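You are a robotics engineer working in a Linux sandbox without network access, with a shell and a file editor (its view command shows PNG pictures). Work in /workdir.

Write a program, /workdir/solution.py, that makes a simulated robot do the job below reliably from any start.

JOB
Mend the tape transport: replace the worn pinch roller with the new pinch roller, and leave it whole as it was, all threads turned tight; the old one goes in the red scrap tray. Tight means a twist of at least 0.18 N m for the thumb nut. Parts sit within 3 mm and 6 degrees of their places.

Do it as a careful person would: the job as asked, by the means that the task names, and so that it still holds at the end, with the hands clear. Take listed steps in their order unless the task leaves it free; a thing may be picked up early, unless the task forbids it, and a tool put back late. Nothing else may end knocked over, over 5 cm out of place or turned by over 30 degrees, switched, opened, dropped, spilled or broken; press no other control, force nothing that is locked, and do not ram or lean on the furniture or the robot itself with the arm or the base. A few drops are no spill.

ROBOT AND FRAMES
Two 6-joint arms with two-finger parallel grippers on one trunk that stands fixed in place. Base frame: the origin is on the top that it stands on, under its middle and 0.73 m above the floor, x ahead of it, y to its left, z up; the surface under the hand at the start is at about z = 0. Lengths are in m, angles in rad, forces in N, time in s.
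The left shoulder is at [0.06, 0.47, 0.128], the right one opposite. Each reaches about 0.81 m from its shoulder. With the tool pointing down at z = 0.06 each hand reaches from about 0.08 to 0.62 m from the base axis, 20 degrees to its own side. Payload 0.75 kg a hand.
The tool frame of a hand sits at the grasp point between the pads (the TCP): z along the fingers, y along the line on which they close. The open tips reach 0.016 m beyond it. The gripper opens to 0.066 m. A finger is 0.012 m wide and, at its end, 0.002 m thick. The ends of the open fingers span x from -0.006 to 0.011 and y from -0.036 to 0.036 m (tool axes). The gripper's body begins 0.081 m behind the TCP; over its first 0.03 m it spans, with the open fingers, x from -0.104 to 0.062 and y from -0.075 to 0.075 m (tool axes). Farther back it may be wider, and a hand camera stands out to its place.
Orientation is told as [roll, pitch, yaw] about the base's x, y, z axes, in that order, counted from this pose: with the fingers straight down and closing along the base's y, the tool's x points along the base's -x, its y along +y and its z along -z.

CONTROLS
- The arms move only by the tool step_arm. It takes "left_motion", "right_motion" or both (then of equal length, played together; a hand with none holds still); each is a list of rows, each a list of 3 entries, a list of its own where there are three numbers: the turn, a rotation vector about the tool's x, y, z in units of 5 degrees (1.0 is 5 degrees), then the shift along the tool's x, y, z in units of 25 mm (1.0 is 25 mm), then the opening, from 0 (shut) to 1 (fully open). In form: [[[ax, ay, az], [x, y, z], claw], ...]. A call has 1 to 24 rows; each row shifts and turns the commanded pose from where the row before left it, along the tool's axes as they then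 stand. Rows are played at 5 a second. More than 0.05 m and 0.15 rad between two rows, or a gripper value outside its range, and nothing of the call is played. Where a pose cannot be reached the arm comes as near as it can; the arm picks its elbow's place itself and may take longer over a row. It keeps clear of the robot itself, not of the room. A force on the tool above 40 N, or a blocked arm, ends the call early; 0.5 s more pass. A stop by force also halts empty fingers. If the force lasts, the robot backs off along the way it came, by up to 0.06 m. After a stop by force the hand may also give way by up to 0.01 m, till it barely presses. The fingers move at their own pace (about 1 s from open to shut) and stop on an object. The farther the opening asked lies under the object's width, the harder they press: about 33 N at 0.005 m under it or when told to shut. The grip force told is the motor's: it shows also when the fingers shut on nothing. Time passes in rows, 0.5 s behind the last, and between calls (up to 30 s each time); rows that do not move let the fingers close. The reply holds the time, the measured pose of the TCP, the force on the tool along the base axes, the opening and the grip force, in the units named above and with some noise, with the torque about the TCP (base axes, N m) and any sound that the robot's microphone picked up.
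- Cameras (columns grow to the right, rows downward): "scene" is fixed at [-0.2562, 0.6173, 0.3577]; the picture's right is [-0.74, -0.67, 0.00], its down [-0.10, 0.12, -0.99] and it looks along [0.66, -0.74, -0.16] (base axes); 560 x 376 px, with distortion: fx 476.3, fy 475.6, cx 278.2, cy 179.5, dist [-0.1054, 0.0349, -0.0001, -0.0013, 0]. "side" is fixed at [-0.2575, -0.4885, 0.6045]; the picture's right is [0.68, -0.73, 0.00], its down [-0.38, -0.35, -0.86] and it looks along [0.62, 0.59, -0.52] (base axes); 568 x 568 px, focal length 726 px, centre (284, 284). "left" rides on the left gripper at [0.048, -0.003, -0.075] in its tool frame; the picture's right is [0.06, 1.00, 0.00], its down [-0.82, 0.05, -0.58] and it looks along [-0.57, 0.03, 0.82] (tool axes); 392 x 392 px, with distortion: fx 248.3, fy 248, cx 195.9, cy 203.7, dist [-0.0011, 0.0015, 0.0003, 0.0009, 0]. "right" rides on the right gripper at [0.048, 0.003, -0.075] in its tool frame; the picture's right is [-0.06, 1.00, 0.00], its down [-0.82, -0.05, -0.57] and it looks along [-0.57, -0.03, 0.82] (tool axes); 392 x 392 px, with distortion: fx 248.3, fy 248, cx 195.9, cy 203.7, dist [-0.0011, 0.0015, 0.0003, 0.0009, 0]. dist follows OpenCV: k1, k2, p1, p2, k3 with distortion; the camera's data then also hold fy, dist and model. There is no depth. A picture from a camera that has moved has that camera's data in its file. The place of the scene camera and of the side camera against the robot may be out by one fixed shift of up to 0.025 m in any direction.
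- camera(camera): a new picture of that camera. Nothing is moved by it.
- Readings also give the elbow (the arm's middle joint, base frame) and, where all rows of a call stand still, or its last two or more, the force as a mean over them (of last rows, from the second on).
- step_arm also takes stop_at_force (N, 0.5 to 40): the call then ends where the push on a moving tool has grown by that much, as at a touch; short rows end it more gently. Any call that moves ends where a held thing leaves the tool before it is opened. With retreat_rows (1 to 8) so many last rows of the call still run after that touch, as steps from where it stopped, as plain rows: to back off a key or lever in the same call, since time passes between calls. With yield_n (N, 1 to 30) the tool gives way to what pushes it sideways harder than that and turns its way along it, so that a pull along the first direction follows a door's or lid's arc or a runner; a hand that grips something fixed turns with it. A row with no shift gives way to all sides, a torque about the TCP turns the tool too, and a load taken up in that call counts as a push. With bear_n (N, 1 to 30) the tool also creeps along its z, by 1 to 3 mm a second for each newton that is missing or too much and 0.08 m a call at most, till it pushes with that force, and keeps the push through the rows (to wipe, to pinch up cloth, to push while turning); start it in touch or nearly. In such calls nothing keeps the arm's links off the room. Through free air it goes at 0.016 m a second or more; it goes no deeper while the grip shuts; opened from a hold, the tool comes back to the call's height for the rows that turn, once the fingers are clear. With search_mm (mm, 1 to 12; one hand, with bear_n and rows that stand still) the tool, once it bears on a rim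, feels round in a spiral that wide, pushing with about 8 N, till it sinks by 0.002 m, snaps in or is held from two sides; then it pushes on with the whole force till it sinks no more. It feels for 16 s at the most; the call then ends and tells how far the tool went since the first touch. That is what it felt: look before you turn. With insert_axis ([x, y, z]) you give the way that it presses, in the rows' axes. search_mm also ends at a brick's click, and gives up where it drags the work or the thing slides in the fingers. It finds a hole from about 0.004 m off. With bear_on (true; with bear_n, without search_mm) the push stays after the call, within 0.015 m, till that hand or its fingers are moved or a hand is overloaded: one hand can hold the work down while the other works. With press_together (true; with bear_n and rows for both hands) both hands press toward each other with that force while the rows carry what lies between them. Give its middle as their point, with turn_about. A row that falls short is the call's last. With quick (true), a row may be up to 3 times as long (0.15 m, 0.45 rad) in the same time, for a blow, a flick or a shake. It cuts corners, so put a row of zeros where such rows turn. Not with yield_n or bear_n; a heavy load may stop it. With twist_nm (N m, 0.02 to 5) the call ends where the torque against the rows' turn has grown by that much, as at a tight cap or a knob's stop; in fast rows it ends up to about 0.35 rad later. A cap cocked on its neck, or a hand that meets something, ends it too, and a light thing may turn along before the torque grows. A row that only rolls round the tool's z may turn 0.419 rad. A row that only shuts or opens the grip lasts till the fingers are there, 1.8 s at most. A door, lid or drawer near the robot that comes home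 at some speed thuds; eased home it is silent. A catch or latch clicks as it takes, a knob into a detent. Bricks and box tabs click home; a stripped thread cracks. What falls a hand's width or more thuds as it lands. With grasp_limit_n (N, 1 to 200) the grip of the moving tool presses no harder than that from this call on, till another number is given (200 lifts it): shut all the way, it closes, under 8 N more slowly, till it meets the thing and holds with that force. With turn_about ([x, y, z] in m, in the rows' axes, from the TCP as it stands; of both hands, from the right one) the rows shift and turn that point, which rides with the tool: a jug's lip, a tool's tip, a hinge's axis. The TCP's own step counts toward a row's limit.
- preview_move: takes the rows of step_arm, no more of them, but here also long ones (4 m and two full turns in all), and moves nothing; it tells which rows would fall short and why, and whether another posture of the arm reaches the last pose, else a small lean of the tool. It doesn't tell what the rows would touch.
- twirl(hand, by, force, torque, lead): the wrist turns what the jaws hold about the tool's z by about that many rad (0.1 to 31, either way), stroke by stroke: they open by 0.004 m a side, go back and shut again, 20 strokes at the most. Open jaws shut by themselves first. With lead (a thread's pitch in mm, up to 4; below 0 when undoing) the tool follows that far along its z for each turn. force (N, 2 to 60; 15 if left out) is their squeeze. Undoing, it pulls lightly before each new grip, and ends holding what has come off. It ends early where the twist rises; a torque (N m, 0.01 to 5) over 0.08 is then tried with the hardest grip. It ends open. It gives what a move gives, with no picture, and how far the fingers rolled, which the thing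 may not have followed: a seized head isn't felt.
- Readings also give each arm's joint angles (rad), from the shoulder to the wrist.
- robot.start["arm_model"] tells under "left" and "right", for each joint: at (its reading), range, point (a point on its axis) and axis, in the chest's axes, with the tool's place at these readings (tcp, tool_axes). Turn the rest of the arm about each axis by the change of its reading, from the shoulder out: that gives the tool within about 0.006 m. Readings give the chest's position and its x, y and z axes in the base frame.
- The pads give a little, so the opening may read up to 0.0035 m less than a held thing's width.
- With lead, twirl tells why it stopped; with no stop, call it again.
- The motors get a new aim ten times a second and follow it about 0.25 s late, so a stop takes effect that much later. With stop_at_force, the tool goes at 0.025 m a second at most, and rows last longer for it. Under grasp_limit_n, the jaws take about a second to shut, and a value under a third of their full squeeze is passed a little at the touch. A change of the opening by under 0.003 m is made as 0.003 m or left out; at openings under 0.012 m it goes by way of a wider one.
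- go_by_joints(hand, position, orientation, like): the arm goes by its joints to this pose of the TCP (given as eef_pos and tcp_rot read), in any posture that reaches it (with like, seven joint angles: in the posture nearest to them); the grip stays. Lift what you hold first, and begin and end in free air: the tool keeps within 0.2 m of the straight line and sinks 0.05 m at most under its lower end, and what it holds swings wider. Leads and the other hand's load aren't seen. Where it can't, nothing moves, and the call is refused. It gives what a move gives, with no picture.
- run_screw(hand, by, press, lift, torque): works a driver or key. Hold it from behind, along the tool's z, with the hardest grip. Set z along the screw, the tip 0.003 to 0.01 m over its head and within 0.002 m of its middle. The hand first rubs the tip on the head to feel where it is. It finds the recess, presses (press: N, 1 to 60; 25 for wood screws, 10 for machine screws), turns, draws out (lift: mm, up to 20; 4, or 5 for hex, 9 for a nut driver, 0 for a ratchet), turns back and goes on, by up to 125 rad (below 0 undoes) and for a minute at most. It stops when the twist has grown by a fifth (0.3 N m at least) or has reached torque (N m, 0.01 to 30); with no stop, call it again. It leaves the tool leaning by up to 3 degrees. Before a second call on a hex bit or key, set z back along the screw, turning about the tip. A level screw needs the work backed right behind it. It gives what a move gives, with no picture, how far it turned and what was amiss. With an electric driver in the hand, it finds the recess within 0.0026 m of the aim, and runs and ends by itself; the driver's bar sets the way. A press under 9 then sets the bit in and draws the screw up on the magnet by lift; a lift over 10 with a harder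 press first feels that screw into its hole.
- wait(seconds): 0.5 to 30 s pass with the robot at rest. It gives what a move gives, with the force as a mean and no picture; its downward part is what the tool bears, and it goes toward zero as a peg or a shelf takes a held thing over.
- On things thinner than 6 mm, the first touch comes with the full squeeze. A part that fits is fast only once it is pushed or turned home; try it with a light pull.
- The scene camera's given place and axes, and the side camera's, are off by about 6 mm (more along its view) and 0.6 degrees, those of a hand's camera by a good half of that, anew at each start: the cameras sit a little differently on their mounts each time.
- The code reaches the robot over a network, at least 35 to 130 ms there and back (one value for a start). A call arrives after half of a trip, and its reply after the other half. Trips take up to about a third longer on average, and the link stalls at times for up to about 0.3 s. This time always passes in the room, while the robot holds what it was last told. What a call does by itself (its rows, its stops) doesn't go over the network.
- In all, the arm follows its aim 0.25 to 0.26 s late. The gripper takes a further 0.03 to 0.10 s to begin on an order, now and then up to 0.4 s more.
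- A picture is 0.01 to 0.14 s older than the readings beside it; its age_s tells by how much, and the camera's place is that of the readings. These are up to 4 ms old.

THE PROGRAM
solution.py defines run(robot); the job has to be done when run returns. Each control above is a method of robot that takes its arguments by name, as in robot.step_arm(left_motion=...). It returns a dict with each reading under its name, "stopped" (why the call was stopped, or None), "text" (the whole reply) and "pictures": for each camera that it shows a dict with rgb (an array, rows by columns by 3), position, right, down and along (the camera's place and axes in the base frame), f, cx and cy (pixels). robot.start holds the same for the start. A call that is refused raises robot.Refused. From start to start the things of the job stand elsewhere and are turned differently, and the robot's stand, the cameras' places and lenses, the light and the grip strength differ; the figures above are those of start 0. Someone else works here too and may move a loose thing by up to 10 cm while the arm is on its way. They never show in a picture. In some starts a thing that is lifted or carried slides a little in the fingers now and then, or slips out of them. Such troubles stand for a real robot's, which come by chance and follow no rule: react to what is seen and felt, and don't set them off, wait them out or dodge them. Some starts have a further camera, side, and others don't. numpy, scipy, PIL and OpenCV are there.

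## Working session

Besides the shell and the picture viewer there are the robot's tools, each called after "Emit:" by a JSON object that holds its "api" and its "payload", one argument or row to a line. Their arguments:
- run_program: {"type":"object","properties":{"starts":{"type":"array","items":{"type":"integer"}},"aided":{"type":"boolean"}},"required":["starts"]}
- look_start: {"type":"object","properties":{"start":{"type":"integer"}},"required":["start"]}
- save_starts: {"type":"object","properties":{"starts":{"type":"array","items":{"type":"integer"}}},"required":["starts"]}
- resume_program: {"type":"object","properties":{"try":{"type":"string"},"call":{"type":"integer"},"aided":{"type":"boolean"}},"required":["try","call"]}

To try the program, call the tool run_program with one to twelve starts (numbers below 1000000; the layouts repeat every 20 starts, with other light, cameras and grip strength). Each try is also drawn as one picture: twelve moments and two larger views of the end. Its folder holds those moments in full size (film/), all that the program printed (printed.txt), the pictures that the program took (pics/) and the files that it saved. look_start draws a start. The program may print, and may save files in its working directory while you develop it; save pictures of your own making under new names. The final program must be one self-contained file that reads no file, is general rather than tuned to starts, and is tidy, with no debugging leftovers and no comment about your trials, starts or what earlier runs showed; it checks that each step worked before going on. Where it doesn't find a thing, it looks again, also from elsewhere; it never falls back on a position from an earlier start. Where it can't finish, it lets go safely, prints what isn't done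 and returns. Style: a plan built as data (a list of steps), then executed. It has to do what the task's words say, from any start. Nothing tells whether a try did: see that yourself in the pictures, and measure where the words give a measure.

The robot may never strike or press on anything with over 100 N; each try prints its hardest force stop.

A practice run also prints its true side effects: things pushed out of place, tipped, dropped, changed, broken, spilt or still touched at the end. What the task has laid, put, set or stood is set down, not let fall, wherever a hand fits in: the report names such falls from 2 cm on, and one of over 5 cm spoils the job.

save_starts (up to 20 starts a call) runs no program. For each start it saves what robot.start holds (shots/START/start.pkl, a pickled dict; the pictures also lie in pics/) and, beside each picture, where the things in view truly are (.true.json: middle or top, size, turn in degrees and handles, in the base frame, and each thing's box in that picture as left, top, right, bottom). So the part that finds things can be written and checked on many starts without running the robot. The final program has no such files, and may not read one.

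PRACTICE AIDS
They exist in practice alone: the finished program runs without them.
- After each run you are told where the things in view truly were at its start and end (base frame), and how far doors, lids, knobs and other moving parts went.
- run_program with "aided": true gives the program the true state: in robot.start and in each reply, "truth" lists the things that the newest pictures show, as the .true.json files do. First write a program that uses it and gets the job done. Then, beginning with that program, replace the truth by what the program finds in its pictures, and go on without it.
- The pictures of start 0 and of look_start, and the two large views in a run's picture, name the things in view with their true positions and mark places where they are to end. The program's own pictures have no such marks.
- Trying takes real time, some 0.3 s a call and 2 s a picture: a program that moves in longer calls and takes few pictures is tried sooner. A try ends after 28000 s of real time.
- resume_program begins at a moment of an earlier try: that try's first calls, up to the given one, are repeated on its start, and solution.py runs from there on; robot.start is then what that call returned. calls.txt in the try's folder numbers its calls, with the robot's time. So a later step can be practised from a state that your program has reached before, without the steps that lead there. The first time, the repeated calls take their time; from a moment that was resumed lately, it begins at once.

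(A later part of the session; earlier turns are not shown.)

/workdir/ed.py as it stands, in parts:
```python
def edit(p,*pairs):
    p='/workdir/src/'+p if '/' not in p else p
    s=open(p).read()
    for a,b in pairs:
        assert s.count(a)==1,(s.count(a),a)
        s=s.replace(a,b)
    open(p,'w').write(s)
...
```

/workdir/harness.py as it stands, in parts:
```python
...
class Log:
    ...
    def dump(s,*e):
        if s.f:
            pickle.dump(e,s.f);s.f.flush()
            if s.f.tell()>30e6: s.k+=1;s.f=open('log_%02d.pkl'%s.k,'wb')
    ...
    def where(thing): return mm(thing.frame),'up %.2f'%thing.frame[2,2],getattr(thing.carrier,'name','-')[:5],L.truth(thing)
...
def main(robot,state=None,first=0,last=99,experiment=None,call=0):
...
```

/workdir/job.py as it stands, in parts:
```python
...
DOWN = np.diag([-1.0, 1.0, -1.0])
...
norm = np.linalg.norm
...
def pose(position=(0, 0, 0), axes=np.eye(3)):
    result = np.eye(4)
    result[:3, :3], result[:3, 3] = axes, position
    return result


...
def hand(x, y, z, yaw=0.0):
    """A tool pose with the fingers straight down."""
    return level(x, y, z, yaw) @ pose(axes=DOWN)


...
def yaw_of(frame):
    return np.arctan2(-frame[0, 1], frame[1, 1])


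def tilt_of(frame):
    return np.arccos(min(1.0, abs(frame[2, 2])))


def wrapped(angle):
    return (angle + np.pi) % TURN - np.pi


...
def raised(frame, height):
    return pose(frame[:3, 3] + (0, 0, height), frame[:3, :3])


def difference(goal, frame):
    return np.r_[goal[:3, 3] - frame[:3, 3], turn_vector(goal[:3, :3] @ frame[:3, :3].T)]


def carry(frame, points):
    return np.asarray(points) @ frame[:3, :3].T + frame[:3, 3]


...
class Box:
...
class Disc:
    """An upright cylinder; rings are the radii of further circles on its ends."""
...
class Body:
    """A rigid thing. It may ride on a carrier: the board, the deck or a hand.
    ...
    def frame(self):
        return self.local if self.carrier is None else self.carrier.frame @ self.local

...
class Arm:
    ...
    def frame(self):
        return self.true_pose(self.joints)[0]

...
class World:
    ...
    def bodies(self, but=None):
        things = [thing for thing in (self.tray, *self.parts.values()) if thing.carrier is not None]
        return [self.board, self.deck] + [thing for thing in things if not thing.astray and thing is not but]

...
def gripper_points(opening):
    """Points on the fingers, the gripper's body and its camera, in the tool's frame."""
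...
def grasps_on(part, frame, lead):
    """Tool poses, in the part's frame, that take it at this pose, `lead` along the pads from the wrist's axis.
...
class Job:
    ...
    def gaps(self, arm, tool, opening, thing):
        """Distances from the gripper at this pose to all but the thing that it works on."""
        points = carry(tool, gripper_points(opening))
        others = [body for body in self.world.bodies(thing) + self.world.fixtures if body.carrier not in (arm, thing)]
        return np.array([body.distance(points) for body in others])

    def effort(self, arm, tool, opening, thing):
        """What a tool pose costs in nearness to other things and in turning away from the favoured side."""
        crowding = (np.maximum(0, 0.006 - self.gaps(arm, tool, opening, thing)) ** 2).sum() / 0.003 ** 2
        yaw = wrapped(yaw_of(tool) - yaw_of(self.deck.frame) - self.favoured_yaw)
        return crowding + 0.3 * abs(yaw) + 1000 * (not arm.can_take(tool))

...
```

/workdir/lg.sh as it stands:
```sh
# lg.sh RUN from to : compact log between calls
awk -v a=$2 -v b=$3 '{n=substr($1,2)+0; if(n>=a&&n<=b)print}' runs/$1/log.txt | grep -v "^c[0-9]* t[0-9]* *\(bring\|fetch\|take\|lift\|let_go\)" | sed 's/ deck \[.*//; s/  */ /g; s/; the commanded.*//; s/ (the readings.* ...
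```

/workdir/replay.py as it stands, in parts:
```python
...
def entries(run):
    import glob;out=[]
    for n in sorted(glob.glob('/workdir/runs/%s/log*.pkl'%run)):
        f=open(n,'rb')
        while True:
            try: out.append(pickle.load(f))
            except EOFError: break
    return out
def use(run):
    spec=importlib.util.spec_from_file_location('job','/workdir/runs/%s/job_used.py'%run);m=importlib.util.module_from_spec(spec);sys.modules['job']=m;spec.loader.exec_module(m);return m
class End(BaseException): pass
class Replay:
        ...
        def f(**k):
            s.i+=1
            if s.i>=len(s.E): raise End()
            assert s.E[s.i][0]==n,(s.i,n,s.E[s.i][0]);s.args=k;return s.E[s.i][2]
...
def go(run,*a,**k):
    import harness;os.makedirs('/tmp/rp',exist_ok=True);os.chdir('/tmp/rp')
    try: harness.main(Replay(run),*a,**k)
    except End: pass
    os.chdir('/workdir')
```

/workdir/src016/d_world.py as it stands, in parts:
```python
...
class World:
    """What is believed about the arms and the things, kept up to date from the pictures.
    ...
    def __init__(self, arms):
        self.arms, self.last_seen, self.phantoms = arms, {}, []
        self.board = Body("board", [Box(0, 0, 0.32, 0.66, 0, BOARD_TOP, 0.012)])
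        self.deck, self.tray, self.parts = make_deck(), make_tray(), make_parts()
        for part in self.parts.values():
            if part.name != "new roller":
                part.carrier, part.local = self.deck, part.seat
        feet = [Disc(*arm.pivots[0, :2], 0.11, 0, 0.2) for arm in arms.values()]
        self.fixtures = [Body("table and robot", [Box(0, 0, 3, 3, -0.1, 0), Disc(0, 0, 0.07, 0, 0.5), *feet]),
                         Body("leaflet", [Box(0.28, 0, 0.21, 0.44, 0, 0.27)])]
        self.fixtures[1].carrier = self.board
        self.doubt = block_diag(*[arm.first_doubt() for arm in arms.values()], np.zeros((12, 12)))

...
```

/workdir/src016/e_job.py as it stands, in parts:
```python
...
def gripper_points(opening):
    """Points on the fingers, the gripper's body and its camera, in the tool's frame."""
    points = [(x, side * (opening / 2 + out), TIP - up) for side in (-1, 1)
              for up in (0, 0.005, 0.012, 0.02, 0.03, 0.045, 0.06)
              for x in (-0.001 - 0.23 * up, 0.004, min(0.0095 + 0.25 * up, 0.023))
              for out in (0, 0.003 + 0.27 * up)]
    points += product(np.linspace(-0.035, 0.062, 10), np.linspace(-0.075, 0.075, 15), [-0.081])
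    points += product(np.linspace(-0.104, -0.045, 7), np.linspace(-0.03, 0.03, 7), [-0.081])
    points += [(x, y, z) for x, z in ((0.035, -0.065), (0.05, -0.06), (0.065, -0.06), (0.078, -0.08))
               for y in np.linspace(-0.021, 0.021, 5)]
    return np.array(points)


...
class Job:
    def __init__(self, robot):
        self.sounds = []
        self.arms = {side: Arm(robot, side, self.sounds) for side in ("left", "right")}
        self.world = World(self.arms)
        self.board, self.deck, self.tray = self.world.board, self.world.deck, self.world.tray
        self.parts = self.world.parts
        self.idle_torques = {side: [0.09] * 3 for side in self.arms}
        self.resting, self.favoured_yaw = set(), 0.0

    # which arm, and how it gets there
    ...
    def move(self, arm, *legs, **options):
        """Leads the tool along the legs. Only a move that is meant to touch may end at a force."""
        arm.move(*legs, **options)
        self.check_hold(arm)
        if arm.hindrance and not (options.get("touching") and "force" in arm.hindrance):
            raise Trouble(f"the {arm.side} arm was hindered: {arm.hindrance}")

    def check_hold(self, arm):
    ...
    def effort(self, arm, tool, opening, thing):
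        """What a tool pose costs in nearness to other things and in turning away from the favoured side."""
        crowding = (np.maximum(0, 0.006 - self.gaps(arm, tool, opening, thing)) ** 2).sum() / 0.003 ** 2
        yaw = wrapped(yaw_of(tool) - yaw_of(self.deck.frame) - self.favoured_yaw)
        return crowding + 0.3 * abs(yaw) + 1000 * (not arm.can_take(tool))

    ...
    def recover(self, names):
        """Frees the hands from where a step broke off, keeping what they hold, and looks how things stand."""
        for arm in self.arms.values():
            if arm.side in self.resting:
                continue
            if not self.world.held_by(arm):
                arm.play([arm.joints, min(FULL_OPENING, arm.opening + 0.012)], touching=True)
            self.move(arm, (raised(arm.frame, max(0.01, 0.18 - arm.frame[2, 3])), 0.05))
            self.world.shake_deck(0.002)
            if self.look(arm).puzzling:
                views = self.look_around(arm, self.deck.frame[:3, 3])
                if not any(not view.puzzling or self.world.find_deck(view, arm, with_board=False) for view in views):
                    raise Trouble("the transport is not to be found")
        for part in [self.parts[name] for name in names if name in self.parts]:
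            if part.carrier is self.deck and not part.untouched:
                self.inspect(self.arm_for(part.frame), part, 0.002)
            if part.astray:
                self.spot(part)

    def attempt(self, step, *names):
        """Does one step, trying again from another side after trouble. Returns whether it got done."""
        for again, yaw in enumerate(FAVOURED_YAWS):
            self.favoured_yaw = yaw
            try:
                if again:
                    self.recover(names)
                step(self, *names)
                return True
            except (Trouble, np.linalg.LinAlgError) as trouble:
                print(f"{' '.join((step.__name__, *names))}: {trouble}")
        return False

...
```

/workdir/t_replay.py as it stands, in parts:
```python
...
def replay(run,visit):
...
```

```bash
cd /workdir; export OMP_NUM_THREADS=1; cat pic.py | head -30; cat replay.py | head -40; sed -n 205,214p runs/016_start48/calls.txt | cut -c1-300; sh lg.sh 016_start45 94 135
```

```text
"python3 pic.py RUN first_call cols scale crop(x0,y0,x1,y1 or -) calls..."
import sys,cv2,numpy as np
from replay import entries
from mont import mont
run,first,cols,k,crop=sys.argv[1],int(sys.argv[2]),int(sys.argv[3]),float(sys.argv[4]),sys.argv[5]
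E=entries(run);ims=[];lab=[]
for c in sys.argv[6:]:
    i=int(c)-first
    while E[i][0]!='camera': i-=1
    im=E[i][2]['pictures'][E[i][1]['camera']]['rgb'][::-1,::-1,::-1]
    if crop!='-': x0,y0,x1,y1=map(int,crop.split(','));im=im[y0:y1,x0:x1]
    ims.append(np.uint8(255*(im/255.)**.75));lab.append(str(i+first))
mont(ims,'v/a.png',cols,k,lab)
"""feeds a logged run through the code that made it. from replay import *; go(run, state, first, last, call)"""
import sys,os,pickle,importlib.util,numpy as np
def entries(run):
    import glob;out=[]
    for n in sorted(glob.glob('/workdir/runs/%s/log*.pkl'%run)):
        f=open(n,'rb')
        while True:
            try: out.append(pickle.load(f))
            except EOFError: break
    return out
def use(run):
    spec=importlib.util.spec_from_file_location('job','/workdir/runs/%s/job_used.py'%run);m=importlib.util.module_from_spec(spec);sys.modules['job']=m;spec.loader.exec_module(m);return m
class End(BaseException): pass
class Replay:
    class Refused(Exception): pass
    def __init__(s,run): s.E=entries(run);s.start=s.E[0][2];s.i=0
    def __getattr__(s,n):
        if n.startswith('__'): raise AttributeError(n)
        def f(**k):
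            s.i+=1
            if s.i>=len(s.E): raise End()
            assert s.E[s.i][0]==n,(s.i,n,s.E[s.i][0]);s.args=k;return s.E[s.i][2]
        return f
def go(run,*a,**k):
    import harness;os.makedirs('/tmp/rp',exist_ok=True);os.chdir('/tmp/rp')
    try: harness.main(Replay(run),*a,**k)
    except End: pass
    os.chdir('/workdir')
205 349.7 s camera
206 355.2 s step_arm
207 358.4 s step_arm
208 358.5 s camera
209 359.3 s step_arm
210 361.0 s step_arm
211 362.2 s step_arm
212 366.6 s step_arm
213 366.7 s camera
214 372.3 s step_arm
c94 look l sup 0.00 b0 d0/0 tool [-181.2 -231.7 44.9] w1.41
c94 held new roller sup 0.84/67 local [ 3.3 0.1 18.5] tilt 0.1 at [-184.4 -231.5 26.3] 0.6 open 32.8 (149 -43 foot 26 yaw -56 tilt 1)
c94 DRILL new roller 1 58 s
c94 INJECT drop new roller -0.114 0.140 0.65
c96 !! heard: thud
c96 touch tool [-115.1 -212. 155.3] F 4.2 -8.0 5.3 open 0.0
c96 write_off new roller
c96 recover .
c97 touch tool [-115.3 -212.3 155. ] F 3.5 -5.3 3.4 open 12.1
c99 look l sup 0.00 b0 d0/0 tool [-120.4 -200.5 180.2] w1.27
c99 spot new roller
c99 look_closely L new roller
c102 look l sup 0.94 b41 d262/282 tool [-132.7 -213.1 85.8] w2.62
c102 plausible new roller 8 [(1.0, 96), (0.78, 63), (0.74, 64)]
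c102 confirm new roller
c102 look_closely L new roller 0
c105 look l sup 0.00 b0 d0/0 tool [-193.7 -219.7 80.1] w-2.75
c105 look_closely L new roller 1.9
c107 look l sup 0.00 b0 d0/0 tool [-194.3 -220.9 75.4] w-2.76
c107 look_closely L new roller 1.9
c109 look l sup 0.00 b0 d0/0 tool [-195.1 -218.5 78.4] w-2.76
c109 plausible new roller 4 [(0.95, 89), (0.95, 89), (0.95, 89)]
c109 plausible new roller 4 [(0.95, 89), (0.95, 89), (0.95, 89)]
c109 plausible new roller 4 [(0.93, 87), (0.93, 87), (0.93, 87)]
c109 agree new roller [136.8 -31.9 -0.4] up 1.00 board -
c109 spot new roller .
c109 look_closely L new roller
c111 look l sup 0.00 b0 d0/0 tool [-195.4 -220. 78.7] w-2.76
c111 refit new roller sup 0.94/94 [137. -32.1 -0.4] up 1.00 board -
c111 surround L new roller
c115 look l sup 1.00 b15 d0/0 tool [-172.7 -200.7 42.4] w1.43
c115 refit new roller sup 1.00/94 [136.8 -31.6 -0.5] up 1.00 board -
c118 look l sup 1.00 b15 d0/0 tool [-177.3 -214.4 34.9] w1.43
c119 !! stopped in row 5: the force on the tool passed its limit at 47 N
c119 TROUBLE the left arm was hindered: stopped in row 5: the force on the tool passed its limit at 47 N
c119 recover .
c120 touch tool [-177.3 -214.9 35.2] F -0.8 2.0 -1.2 open 57.3
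c122 look l sup 0.97 b26 d48/50 tool [-177.4 -212.9 183.8] w1.76
c122 spot new roller .
c122 look_closely L new roller
c125 look l sup 1.00 b13 d0/0 tool [-197.8 -221.8 72.8] w-1.17
c125 refit new roller sup 0.93/94 [137. -31.5 -0.6] up 1.00 board -
c125 surround L new roller
c128 look l sup 0.00 b0 d0/0 tool [-164.9 -228.1 44. ] w0.98
c128 refit new roller sup 1.00/94 [136.7 -31.5 -0.5] up 1.00 board -
c132 look l sup 0.50 b5 d0/0 tool [-186.1 -224.6 16.1] w0.94
```

View /workdir/runs/016_start48/film.png

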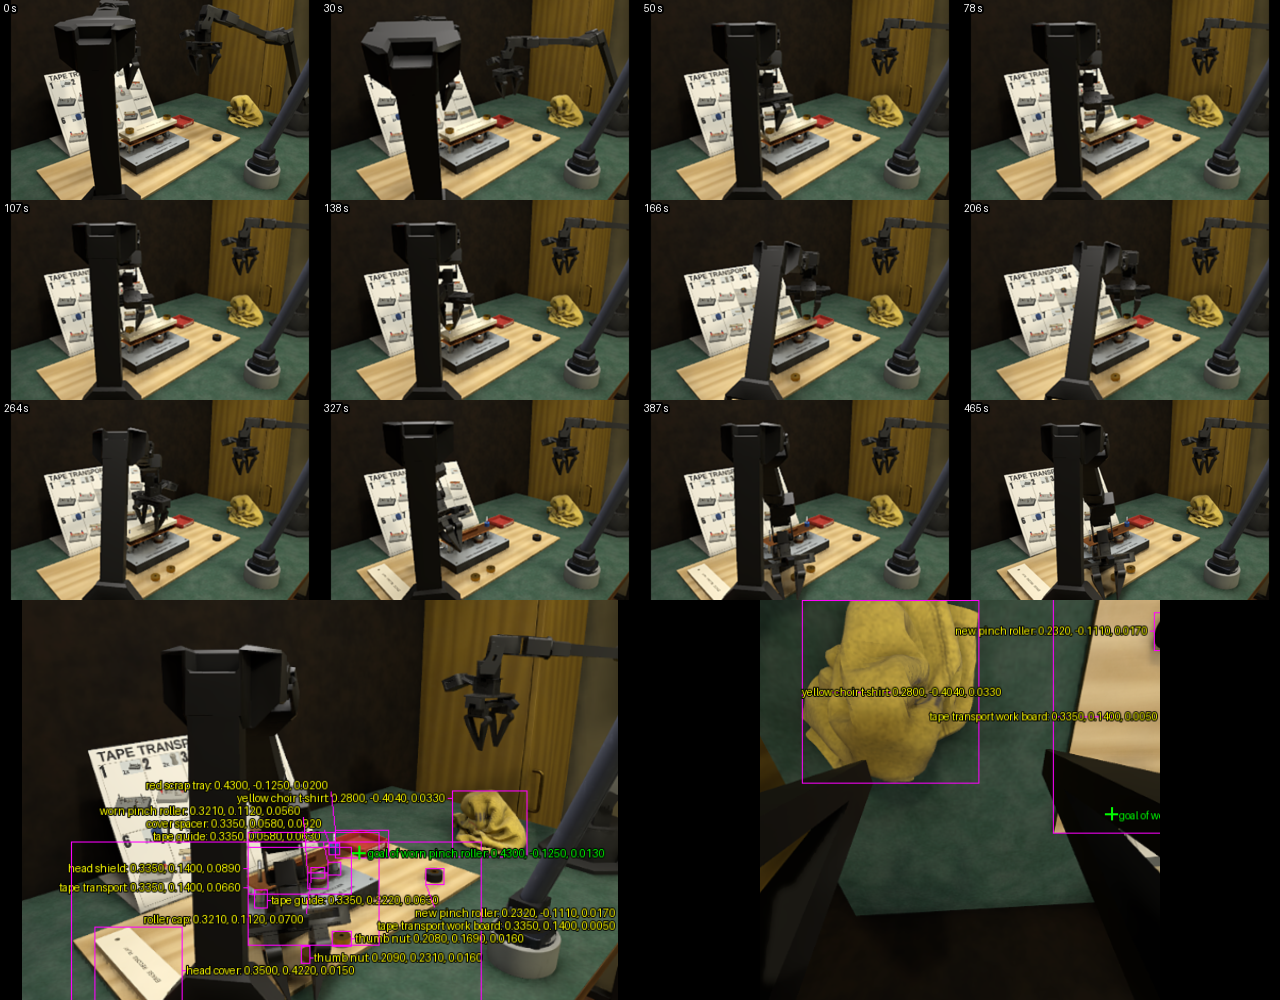

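```bash
cd /workdir; export OMP_NUM_THREADS=1
cat > /tmp/d.py <<'E'
import sys;sys.path.insert(0,'/workdir')
from replay import *
from job import *
np.set_printoptions(precision=3,suppress=True,linewidth=200)
for run,cs in (('016_start48',(207,209,210,221,222,233,234)),('016_start45',(114,116,117,119,130,131))):
    E=entries(run)
    for c in cs:
        n,k,r=E[c]
        if n!='step_arm': continue
        R=Rotation.from_euler('xyz',r['left_tcp_rot']).as_matrix()@DOWN;f=pose(r['left_eef_pos'],R)
        P=gripper_points(r['left_gripper_width']);pts=carry(f,P);i=np.argsort(pts[:,2])
        body=P[:,2]<-.05;j=np.argmin(np.where(body,pts[:,2],9))
        print(run,c,'pos',f[:3,3],'z',R[:,2],'x',R[:,0],'F',r['left_contact_force'],'T',r['left_torque'],'q',np.array(r['left_joint angles']),'low body',P[j],pts[j],len(k['left_motion']),r['stopped'] and 'STOP')
E
python3 /tmp/d.py
```

```text
016_start48 207 pos [0.156 0.304 0.035] z [-0.509  0.328 -0.796] x [-0.698  0.384  0.604] F [-6.6, 6.6, 1.5] T [-0.17, -0.31, 0.01] q [0.864 0.148 0.    2.257 0.18  1.37  0.253] low body [-0.104 -0.03  -0.081] [0.255 0.211 0.035] 13 None
016_start48 209 pos [0.157 0.305 0.035] z [-0.519  0.328 -0.789] x [-0.697  0.372  0.613] F [-6.3, 6.7, 1.0] T [-0.25, -0.39, -0.08] q [0.855 0.152 0.    2.257 0.18  1.377 0.255] low body [-0.104 -0.03  -0.081] [0.256 0.214 0.034] 1 None
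016_start48 210 pos [0.155 0.304 0.025] z [-0.477  0.3   -0.826] x [-0.735  0.38   0.562] F [-2.2, 1.4, -0.3] T [-0.42, -0.64, 0.04] q [0.869 0.134 0.    2.295 0.18  1.293 0.276] low body [-0.104 -0.03  -0.081] [0.256 0.214 0.032] 7 STOP
016_start48 221 pos [0.156 0.306 0.034] z [-0.515  0.335 -0.789] x [-0.697  0.372  0.613] F [-7.9, 6.6, 9.1] T [-0.31, -0.75, -0.15] q [0.86  0.155 0.    2.257 0.178 1.374 0.258] low body [-0.104 -0.03  -0.081] [0.255 0.214 0.033] 1 None
016_start48 222 pos [0.155 0.304 0.026] z [-0.48   0.302 -0.823] x [-0.728  0.386  0.566] F [-3.7, 2.5, -1.7] T [-0.34, -0.44, 0.09] q [0.869 0.138 0.    2.292 0.18  1.3   0.267] low body [-0.104 -0.03  -0.081] [0.255 0.213 0.033] 7 STOP
016_start48 233 pos [0.156 0.306 0.036] z [-0.521  0.336 -0.785] x [-0.695  0.366  0.619] F [-4.5, 4.3, 0.8] T [-0.32, -0.33, 0.06] q [0.857 0.155 0.    2.251 0.178 1.386 0.26 ] low body [-0.104 -0.03  -0.081] [0.256 0.214 0.034] 1 None
016_start48 234 pos [0.155 0.305 0.027] z [-0.484  0.307 -0.819] x [-0.728  0.379  0.572] F [-3.5, 3.7, -0.1] T [-0.33, -0.38, 0.09] q [0.867 0.138 0.    2.29  0.178 1.309 0.272] low body [-0.104 -0.03  -0.081] [0.255 0.215 0.032] 7 STOP
016_start45 114 pos [ 0.162 -0.011  0.042] z [-0.425 -0.436 -0.794] x [-0.547 -0.575  0.608] F [1.0, -3.2, 4.2] T [0.21, 0.17, -0.27] q [1.127 0.466 0.    1.703 0.819 0.899 1.429] low body [-0.104 -0.03  -0.081] [0.275 0.064 0.042] 12 None
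016_start45 116 pos [ 0.16  -0.009  0.04 ] z [-0.434 -0.433 -0.79 ] x [-0.552 -0.566  0.613] F [0.6, -2.6, 2.3] T [-0.1, -0.34, 0.19] q [1.126 0.466 0.    1.71  0.827 0.904 1.408] low body [-0.104 -0.03  -0.081] [0.274 0.064 0.04 ] 1 None
016_start45 117 pos [ 0.158 -0.024  0.034] z [-0.405 -0.468 -0.786] x [-0.532 -0.578  0.619] F [-0.5, 19.1, 20.4] T [1.89, -1.79, 0.63] q [1.152 0.49  0.    1.698 0.855 0.838 1.428] low body [-0.104  0.03  -0.081] [0.223 0.094 0.032] 7 None
016_start45 119 pos [ 0.158 -0.024  0.034] z [-0.402 -0.471 -0.785] x [-0.534 -0.575  0.619] F [-0.7, 1.3, 0.2] T [0.11, -0.4, 0.11] q [1.152 0.489 0.    1.702 0.859 0.831 1.422] low body [-0.104  0.03  -0.081] [0.223 0.094 0.032] 6 STOP
016_start45 130 pos [ 0.167 -0.038  0.042] z [-0.6    0.155 -0.785] x [-0.762  0.187  0.619] F [-5.7, 15.1, 1.0] T [0.1, 0.04, -0.17] q [1.173 1.023 0.    0.665 0.541 1.857 0.976] low body [-0.104 -0.03  -0.081] [ 0.287 -0.1    0.041] 1 None
016_start45 131 pos [ 0.149 -0.034  0.015] z [-0.596  0.154 -0.788] x [-0.766  0.184  0.615] F [11.1, -23.9, -3.3] T [0.25, 0.21, -0.11] q [1.199 0.986 0.    0.826 0.532 1.733 0.937] low body [-0.104 -0.03  -0.081] [ 0.27  -0.095  0.014] 7 None
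```

```bash
cd /workdir; grep -n "INJECT\|DRILL\|TROUBLE\|!! .*left the" runs/016_start42/log.txt | cut -c1-130 | tail -6; sh lg.sh 016_start42 478 530 | grep -v "look l\|look_closely\|plausible"; for r in 40 42 45; do grep -h "agree\|held" runs/016_start$r/log.txt | grep agree | cut -c1-150 | sed 's/  */ /g'; done
```

```text
527:c438 t975  INJECT drop left nut -0.113 0.104 0.65
565:c466 t1040  DRILL left nut 5 True 66 s
568:c466 t1040  INJECT drop left nut -0.124 0.115 -0.40
608:c495 t1125      !! heard: thud stopped in row 8 (left hand): the held thing left the tool; the commanded pose is now the measu
610:c495 t1125     TROUBLE the left nut slipped out of the fingers
682:c555 t1260  DRILL left nut 6 True 219 s
c482 agree left nut [249.4 -10.4 23.5] up -1.00 board (245 -11 foot 9 yaw 69 tilt 180)
c482 spot left nut .
c485 refit left nut sup 0.82/102 [249. -10.7 23.5] up -1.00 board (245 -11 foot 9 yaw 69 tilt 180)
c485 surround L left nut
c488 refit left nut sup 0.81/97 [250. -10.5 23.5] up -1.00 board (245 -11 foot 9 yaw 69 tilt 180)
c491 close_on L left nut
c492 touch tool [-92.8 -52.1 28.7] F -1.8 -4.2 6.4 open 26.2
c494 held left nut sup 0.88/75 local [-10.6 -0.1 7.5] tilt 127.8 at [-107.4 -50.6 56.2] 5.5 open 26.2 (219 -11 foot 34 yaw 71 tilt 180)
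c494 park L left nut
c494 set_down L left nut .
c495 !! heard: thud stopped in row 8: the held thing left the tool
c495 write_off left nut
c495 TROUBLE the left nut slipped out of the fingers
c495 recover .
c496 touch tool [-118.5 -50.6 145.9] F 0.6 -0.5 1.0 open 11.9
c498 spot left nut
c500 confirm left nut
c507 agree left nut [212.2 -14.6 22.2] up 0.01 board (202 -18 foot 4 yaw 114 tilt 90)
c507 spot left nut .
c509 refit left nut sup 0.97/76 [212.4 -14.5 22. ] up 0.01 board (202 -18 foot 4 yaw 114 tilt 90)
c509 surround L left nut
c512 refit left nut sup 0.96/69 [212.8 -13.8 22.7] up 0.02 board (202 -18 foot 4 yaw 114 tilt 90)
c522 close_on L left nut
c523 touch tool [-143.6 -63.1 33.7] F -0.7 -8.2 5.7 open 26.9
c525 held left nut sup 0.91/55 local [-7.5 0.2 22.7] tilt 42.0 at [-147.8 -64.2 48. ] 88.1 open 26.9 (179 -28 foot 29 yaw 114 tilt 90)
c525 park L left nut
c525 set_down L left nut .
c528 held left nut sup 0.96/55 local [-7.7 0.2 22.6] tilt 42.0 at [-129.4 176.2 22.1] 4.1 open 26.9 (206 217 foot 21 yaw 27 tilt 6)
c530 touch tool [-128.7 172.6 31.5] F 1.3 -3.0 6.6 open 26.9
c103 t202 agree left nut True [271.4 243.8 23.4] up -1.00 board (265 243 foot 9 yaw -75 tilt 180)
c135 t279 agree left nut True [225. 251.2 22.4] up 0.01 board (211 250 foot 6 yaw -89 tilt 90)
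c166 t347 agree left nut True [217.3 229.8 9.2] up 1.00 board (210 230 foot 9 yaw -74 tilt 0)
c193 t401 agree left nut True [246.2 270.9 23.6] up -1.00 board (238 271 foot 9 yaw -13 tilt 180)
c219 t466 agree left nut True [219.4 240.2 22.4] up 0.11 board (209 235 foot 6 yaw -30 tilt 90)
c251 t534 agree left nut True [215.2 231.1 9.1] up 1.00 board (208 231 foot 9 yaw -31 tilt 0)
c277 t592 agree left nut True [232.5 231.6 9.1] up 1.00 board (225 232 foot 9 yaw -30 tilt 0)
c305 t664 agree left nut True [218.5 176.9 23.3] up -1.00 board (210 177 foot 9 yaw 30 tilt 180)
c336 t734 agree left nut True [226. 256.6 22.6] up -0.00 board (212 252 foot 6 yaw 121 tilt 90)
c366 t803 agree left nut True [217.2 250.9 9.3] up 1.00 board (210 251 foot 9 yaw -133 tilt 0)
c397 t864 agree left nut True [214.2 242.2 9.2] up 1.00 board (207 242 foot 9 yaw -135 tilt 0)
c426 t929 agree left nut True [200.3 191.4 23.8] up -1.00 board (193 191 foot 9 yaw 98 tilt 180)
c456 t998 agree left nut True [220.1 239.7 21.8] up 0.11 board (209 234 foot 6 yaw 150 tilt 90)
c483 t1064 agree left nut True [216.1 231.7 9.2] up 1.00 board (209 231 foot 9 yaw -120 tilt 0)
c512 t1121 agree left nut True [221. 231.9 9.2] up 1.00 board (213 231 foot 9 yaw -120 tilt 0)
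c108 t200 agree left nut True [294.2 316.4 24.9] up -1.00 board (291 315 foot 9 yaw -93 tilt 180)
c139 t275 agree left nut True [217.6 296.8 22.2] up 0.00 board (210 292 foot 7 yaw -60 tilt 90)
c171 t342 agree left nut True [212.9 220.9 8.3] up 1.00 board (210 220 foot 9 yaw -29 tilt 0)
c198 t397 agree left nut False [225.9 267.2 23. ] up -1.00 board (227 179 foot 9 yaw 2 tilt 180)
c209 t435 agree left nut True [230.5 179.7 22.7] up -1.00 board (227 179 foot 9 yaw 2 tilt 180)
c237 t510 agree left nut True [218.8 226.3 22.3] up -0.00 board (210 222 foot 5 yaw -60 tilt 90)
c269 t579 agree left nut True [209.5 218.4 6.9] up 0.99 board (206 220 foot 9 yaw -100 tilt 0)
c295 t645 agree left nut True [229. 172.4 23.8] up -1.00 board (226 171 foot 9 yaw 126 tilt 180)
c324 t718 agree left nut True [217.1 228.7 22.4] up 0.00 board (211 222 foot 5 yaw 149 tilt 90)
c353 t786 agree left nut True [210.9 220.3 8.9] up 1.00 board (208 220 foot 9 yaw -180 tilt 0)
c387 t873 agree left nut True [189.5 127.6 9.2] up 1.00 board (186 127 foot 9 yaw -115 tilt 0)
c421 t950 agree left nut True [193.4 39.6 9.1] up 1.00 board (190 39 foot 9 yaw -130 tilt 0)
c452 t1012 agree left nut True [168.5 -11.1 2.7] up 0.95 board (163 -12 foot -3 yaw 108 tilt 15)
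c482 t1087 agree left nut True [249.4 -10.4 23.5] up -1.00 board (245 -11 foot 9 yaw 69 tilt 180)
c507 t1156 agree left nut True [212.2 -14.6 22.2] up 0.01 board (202 -18 foot 4 yaw 114 tilt 90)
c541 t1235 agree left nut True [209.1 219.7 9. ] up 1.00 board (207 219 foot 9 yaw 28 tilt 0)
c44 t94 agree new roller True [273.4 -27.1 8.6] up 1.00 board (277 -25 foot 9 yaw -83 tilt 180)
c76 t152 agree new roller True [146.6 -45.3 -0.4] up 1.00 board (150 -44 foot 0 yaw -56 tilt 0)
c109 t209 agree new roller True [136.8 -31.9 -0.4] up 1.00 board -
c155 t315 agree new roller True [203.7 114.6 8.8] up 1.00 board (206 116 foot 9 yaw -179 tilt 180)
c333 t640 agree right nut True [204.9 67.9 8.6] up 1.00 board (208 70 foot 9 yaw -173 tilt 0)
c360 t698 agree right nut False [191. 207.4 22.4] up 0.20 board (206 291 foot 9 yaw -72 tilt 0)
c371 t751 agree right nut True [145. -93.1 0. ] up 1.00 board (149 -92 foot 0 yaw -116 tilt 0)
c398 t813 agree right nut True [136.9 -83. -0.2] up 1.00 board (141 -82 foot 0 yaw 132 tilt 0)
```

```bash
cd /workdir; export OMP_NUM_THREADS=1
cat > /tmp/d.py <<'E'
import sys;sys.path.insert(0,'/workdir')
import replay
run=sys.argv[1];m=replay.use(run)
import os,harness as H,inject,numpy as np
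from job import *
inject.start=lambda:int(run.split('start')[1])
old=Job.surround
def s(self,arm,part,lead=.003):
    if part.fallen:
        np.set_printoptions(precision=1,suppress=True,linewidth=200)
        out=[]
        for g in grasps_on(part,part.frame,lead):
            t=part.frame@g;G=self.gaps(arm,t,part.span,part);names=[b.name for b in self.world.bodies(part)+self.world.fixtures]
            out.append((round(self.effort(arm,t,part.span,part)+40*np.arccos(np.clip(-g[2,2],-1,1)),1),round(np.degrees(yaw_of(t))),round(tilt_of(t),2),round(t[2,0],2),{n:round(v*1e3) for n,v in zip(names,G.min(1)) if v<.01}))
        print(H.L.n,part.name,part.frame[:3,3]*1e3);[print('  ',o) for o in sorted(out,key=lambda o:o[0])[:6]]
        import pickle
        for a in self.arms.values(): a.robot=None
        pickle.dump(self,open('/tmp/J_%s_%d.pkl'%(run,H.L.n),'wb'))
        for a in self.arms.values(): a.robot=H.L
        if H.L.n>=int(sys.argv[2]): raise replay.End()
    old(self,arm,part,lead)
Job.surround=s
replay.go(run,experiment=inject.r016)
E
python3 /tmp/d.py 016_start48 205 & python3 /tmp/d.py 016_start45 111 > /tmp/o45.txt; wait; cat /tmp/o45.txt
```

```text
Traceback (most recent call last):
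Traceback (most recent call last):
  File "/tmp/d.py", line 23, in <module>
    replay.go(run,experiment=inject.r016)
    ~~~~~~~~~^^^^^^^^^^^^^^^^^^^^^^^^^^^^
  File "/workdir/replay.py", line 26, in go
    try: harness.main(Replay(run),*a,**k)
                      ~~~~~~^^^^^
  File "/workdir/replay.py", line 16, in __init__
    def __init__(s,run): s.E=entries(run);s.start=s.E[0][2];s.i=0
                                                  ~~~^^^
  File "/tmp/d.py", line 23, in <module>
    replay.go(run,experiment=inject.r016)
    ~~~~~~~~~^^^^^^^^^^^^^^^^^^^^^^^^^^^^
IndexError: list index out of range
  File "/workdir/replay.py", line 26, in go
    try: harness.main(Replay(run),*a,**k)
                      ~~~~~~^^^^^
  File "/workdir/replay.py", line 16, in __init__
    def __init__(s,run): s.E=entries(run);s.start=s.E[0][2];s.i=0
                                                  ~~~^^^
IndexError: list index out of range
```

```bash
cd /workdir; export OMP_NUM_THREADS=1
sed -i 's/^run=sys.argv\[1\];m=replay.use(run)/RUN=sys.argv[1];m=replay.use(RUN)/; s/int(run.split/int(RUN.split/; s/%(run,H/%(RUN,H/; s/replay.go(run,/replay.go(RUN,/' /tmp/d.py
python3 /tmp/d.py 016_start48 205 & python3 /tmp/d.py 016_start45 111 > /tmp/o45.txt; wait; cat /tmp/o45.txt
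```

```text
redo left spacer: the left spacer slipped out of the fingers
205 left spacer [125.5 319.4   8.9]
   (np.float64(52.3), -30, np.float64(0.66), np.float64(0.61), {'board': 7, 'tape transport': 1, 'left nut': 4, 'table and robot': 2})
   (np.float64(550.2), -30, np.float64(0.0), np.float64(-0.0), {'table and robot': -25})
   (np.float64(1048.3), 150, np.float64(0.82), np.float64(-0.73), {'board': 4, 'left nut': 0, 'table and robot': 1})
   (np.float64(1223.6), 150, np.float64(0.0), np.float64(0.0), {'table and robot': -36})
   (np.float64(8271.5), 150, np.float64(0.66), np.float64(0.61), {'table and robot': -57})
   (np.float64(9691.4), -30, np.float64(0.82), np.float64(-0.73), {'table and robot': -53})
redo new roller: the new roller slipped out of the fingers
46 new roller [273.3 -27.4   8.3]
   (np.float64(12.2), 15, np.float64(0.0), np.float64(0.0), {'board': 3, 'scrap tray': 7})
   (np.float64(12.3), 0, np.float64(0.0), np.float64(0.0), {'board': 3})
   (np.float64(12.3), 135, np.float64(0.0), np.float64(-0.0), {'board': 3, 'scrap tray': 6})
   (np.float64(12.4), -15, np.float64(0.0), np.float64(0.0), {'board': 3})
   (np.float64(12.4), 150, np.float64(0.0), np.float64(-0.0), {'board': 3})
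   (np.float64(12.5), -30, np.float64(0.0), np.float64(0.0), {'board': 3})
DRILL new roller 0 True 69 s
redo new roller: the new roller slipped out of the fingers
78 new roller [146.7 -45.4  -0.5]
   (np.float64(16.6), 0, np.float64(0.0), np.float64(-0.0), {'table and robot': 2})
   (np.float64(16.7), -30, np.float64(0.0), np.float64(0.0), {'board': 6, 'table and robot': 2})
   (np.float64(16.7), -15, np.float64(0.0), np.float64(0.0), {'table and robot': 2})
   (np.float64(17.2), -150, np.float64(0.0), np.float64(0.0), {'board': 5, 'table and robot': 2})
   (np.float64(18.7), -45, np.float64(0.0), np.float64(0.0), {'board': 2, 'table and robot': 2})
   (np.float64(20.0), 15, np.float64(0.0), np.float64(-0.0), {'table and robot': 1})
DRILL new roller 1 True 58 s
redo new roller: the new roller slipped out of the fingers
111 new roller [137.  -32.1  -0.4]
   (np.float64(27.3), 45, np.float64(0.66), np.float64(0.61), {'board': 7, 'table and robot': 5})
   (np.float64(27.4), 30, np.float64(0.66), np.float64(0.61), {'board': 9, 'table and robot': 5})
   (np.float64(27.5), 0, np.float64(0.66), np.float64(0.61), {'scrap tray': 9, 'table and robot': 5})
   (np.float64(27.5), 15, np.float64(0.66), np.float64(0.61), {'board': 10, 'table and robot': 5})
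   (np.float64(27.5), 60, np.float64(0.66), np.float64(0.61), {'board': 5, 'table and robot': 5})
   (np.float64(27.6), -15, np.float64(0.66), np.float64(0.61), {'scrap tray': 6, 'table and robot': 5})
```

```bash
cd /workdir; export OMP_NUM_THREADS=1
python3 - <<'E'
from ed import *
edit('d_world.py',('''        feet = [Disc(*arm.pivots[0, :2], 0.11, 0, 0.2) for arm in arms.values()]
        self.fixtures = [Body("table and robot", [Box(0, 0, 3, 3, -0.1, 0), Disc(0, 0, 0.07, 0, 0.5), *feet]),
                         Body("leaflet", [Box(0.28, 0, 0.21, 0.44, 0, 0.27)])]
''','''        robot = [Disc(0, 0, 0.058, 0, 0.09), Disc(0, 0, 0.04, 0.09, 0.5)]
        for arm in arms.values():
            robot += [Disc(*arm.pivots[0, :2], 0.11, 0, 0.08), Disc(*arm.pivots[0, :2], 0.075, 0.08, 0.2)]
        self.fixtures = [Body("table and robot", [Box(0, 0, 3, 3, -0.1, 0), *robot]),
                         Body("leaflet", [Box(0.28, 0, 0.21, 0.44, 0, 0.27)])]
'''))
edit('e_job.py',('''    """Points on the fingers, the gripper's body and its camera, in the tool's frame."""''','''    """Points on the fingers, the gripper's body, its camera and the wrist, in the tool's frame."""'''),
('''    points += product(np.linspace(-0.104, -0.045, 7), np.linspace(-0.03, 0.03, 7), [-0.081])
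''','''    points += product(np.linspace(-0.104, -0.045, 7), np.linspace(-0.03, 0.03, 7), [-0.081])
    points += product([-0.104], np.linspace(-0.03, 0.03, 5), np.linspace(-0.088, -0.13, 7))
    points += product((-0.035, 0.062), np.linspace(-0.075, 0.075, 11), (-0.096, -0.111))
    points += product((-0.04, 0.04), (-0.03, 0, 0.03), np.linspace(-0.125, -0.2, 6))
'''),
('''        self.resting, self.favoured_yaw = set(), 0.0
''','''        self.resting, self.favoured_yaw, self.bumps = set(), 0.0, []
'''),
('''"force" in arm.hindrance):
            raise''','''"force" in arm.hindrance):
            self.bumps.append(arm.frame)
            raise'''),
('''        """What a tool pose costs in nearness to other things and in turning away from the favoured side."""
''','''        """What a tool pose costs: by nearness to other things or to a bump, and by facing from the favoured side."""
'''),
('''        yaw = wrapped(yaw_of(tool) - yaw_of(self.deck.frame) - self.favoured_yaw)
        return crowding + 0.3 * abs(yaw) + 1000''','''        bumps = sum(norm(difference(tool, bump) * np.repeat([1, 0.08], 3)) < 0.05 for bump in self.bumps)
        yaw = wrapped(yaw_of(tool) - yaw_of(self.deck.frame) - self.favoured_yaw)
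        return crowding + 100 * bumps + 0.3 * abs(yaw) + 1000'''),
('''            self.move(arm, (raised(arm.frame, max(0.01, 0.18 - arm.frame[2, 3])), 0.05))
''','''            above = raised(arm.frame, max(0.01, 0.18 - arm.frame[2, 3]))
            self.move(arm, (above if tilt_of(above) < 0.2 else hand(*above[:3, 3], yaw_of(above)), 0.05))
'''),
('''Returns whether it got done."""
        for again''','''Returns whether it got done."""
        self.bumps.clear()
        for again'''))
E
sh build.sh; awk 'length>120' job.py
cat > /tmp/d2.py <<'E'
import sys,pickle,glob;sys.path.insert(0,'/workdir')
from job import *
np.set_printoptions(precision=1,suppress=True,linewidth=200)
for f,n in (('/tmp/J_016_start48_205.pkl','left spacer'),('/tmp/J_016_start45_111.pkl','new roller')):
    self=pickle.load(open(f,'rb'));self.bumps=[];fx=World(self.arms).fixtures;fx[1].carrier=self.board;self.world.fixtures=fx;part=self.parts[n];arm=self.arms['left'];out=[]
    for g in grasps_on(part,part.frame,.003):
        t=part.frame@g;G=self.gaps(arm,t,part.span,part);names=[b.name for b in self.world.bodies(part)+self.world.fixtures]
        out.append((round(float(self.effort(arm,t,part.span,part)+40*np.arccos(np.clip(-g[2,2],-1,1))),1),round(np.degrees(yaw_of(t))),round(float(tilt_of(t)),2),{n:round(v*1e3) for n,v in zip(names,G.min(1)) if v<.01}))
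    print(part.name);[print('  ',o) for o in sorted(out,key=lambda o:o[0])[:6]]
E
python3 /tmp/d2.py
```

```text
left spacer
   (73.4, -30, 0.0, {'table and robot': 0})
   (116.4, 150, 0.0, {'table and robot': -1})
   (218.0, -30, 0.66, {'board': 7, 'tape transport': -10, 'left nut': 4, 'table and robot': 2})
   (1048.3, 150, 0.82, {'board': 4, 'tape transport': 10, 'left nut': 0, 'table and robot': 1})
   (6907.5, 150, 0.66, {'table and robot': -39})
   (8059.1, -30, 0.82, {'table and robot': -40})
new roller
   (15.6, 60, 0.0, {'board': 6, 'table and robot': 3})
   (15.6, 75, 0.0, {'board': 6, 'table and robot': 3})
   (15.7, 45, 0.0, {'board': 9, 'table and robot': 3})
   (15.8, 30, 0.0, {'table and robot': 3})
   (15.9, 0, 0.0, {'table and robot': 3})
   (15.9, 15, 0.0, {'table and robot': 3})
```

```bash
cd /workdir; export OMP_NUM_THREADS=1
for pair in "5 13" "19 7"; do set -- $pair; (python3 sim.py $1 > /tmp/s$1.txt 2>&1 & python3 sim.py $2 > /tmp/s$2.txt 2>&1; wait); done; for n in 5 13 19 7; do tail -1 /tmp/s$n.txt | cut -c1-40; grep "COLL\|False\|: the\|LIMIT\|Error" /tmp/s$n.txt; done
cat > solution.py <<'E'
import sys
sys.path.insert(0,'/workdir')
import harness
def run(robot): harness.main(robot)
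E
cp -r src src017
```

```text
869.0000000000354 514 156 {'left nut': n
889.5500000000385 526 161 {'left nut': n
861.2000000000346 507 156 {'left nut': n
896.4500000000394 529 161 {'left nut': n
   sim t=361 LOAD COLLISION new roller board -0.0024
```

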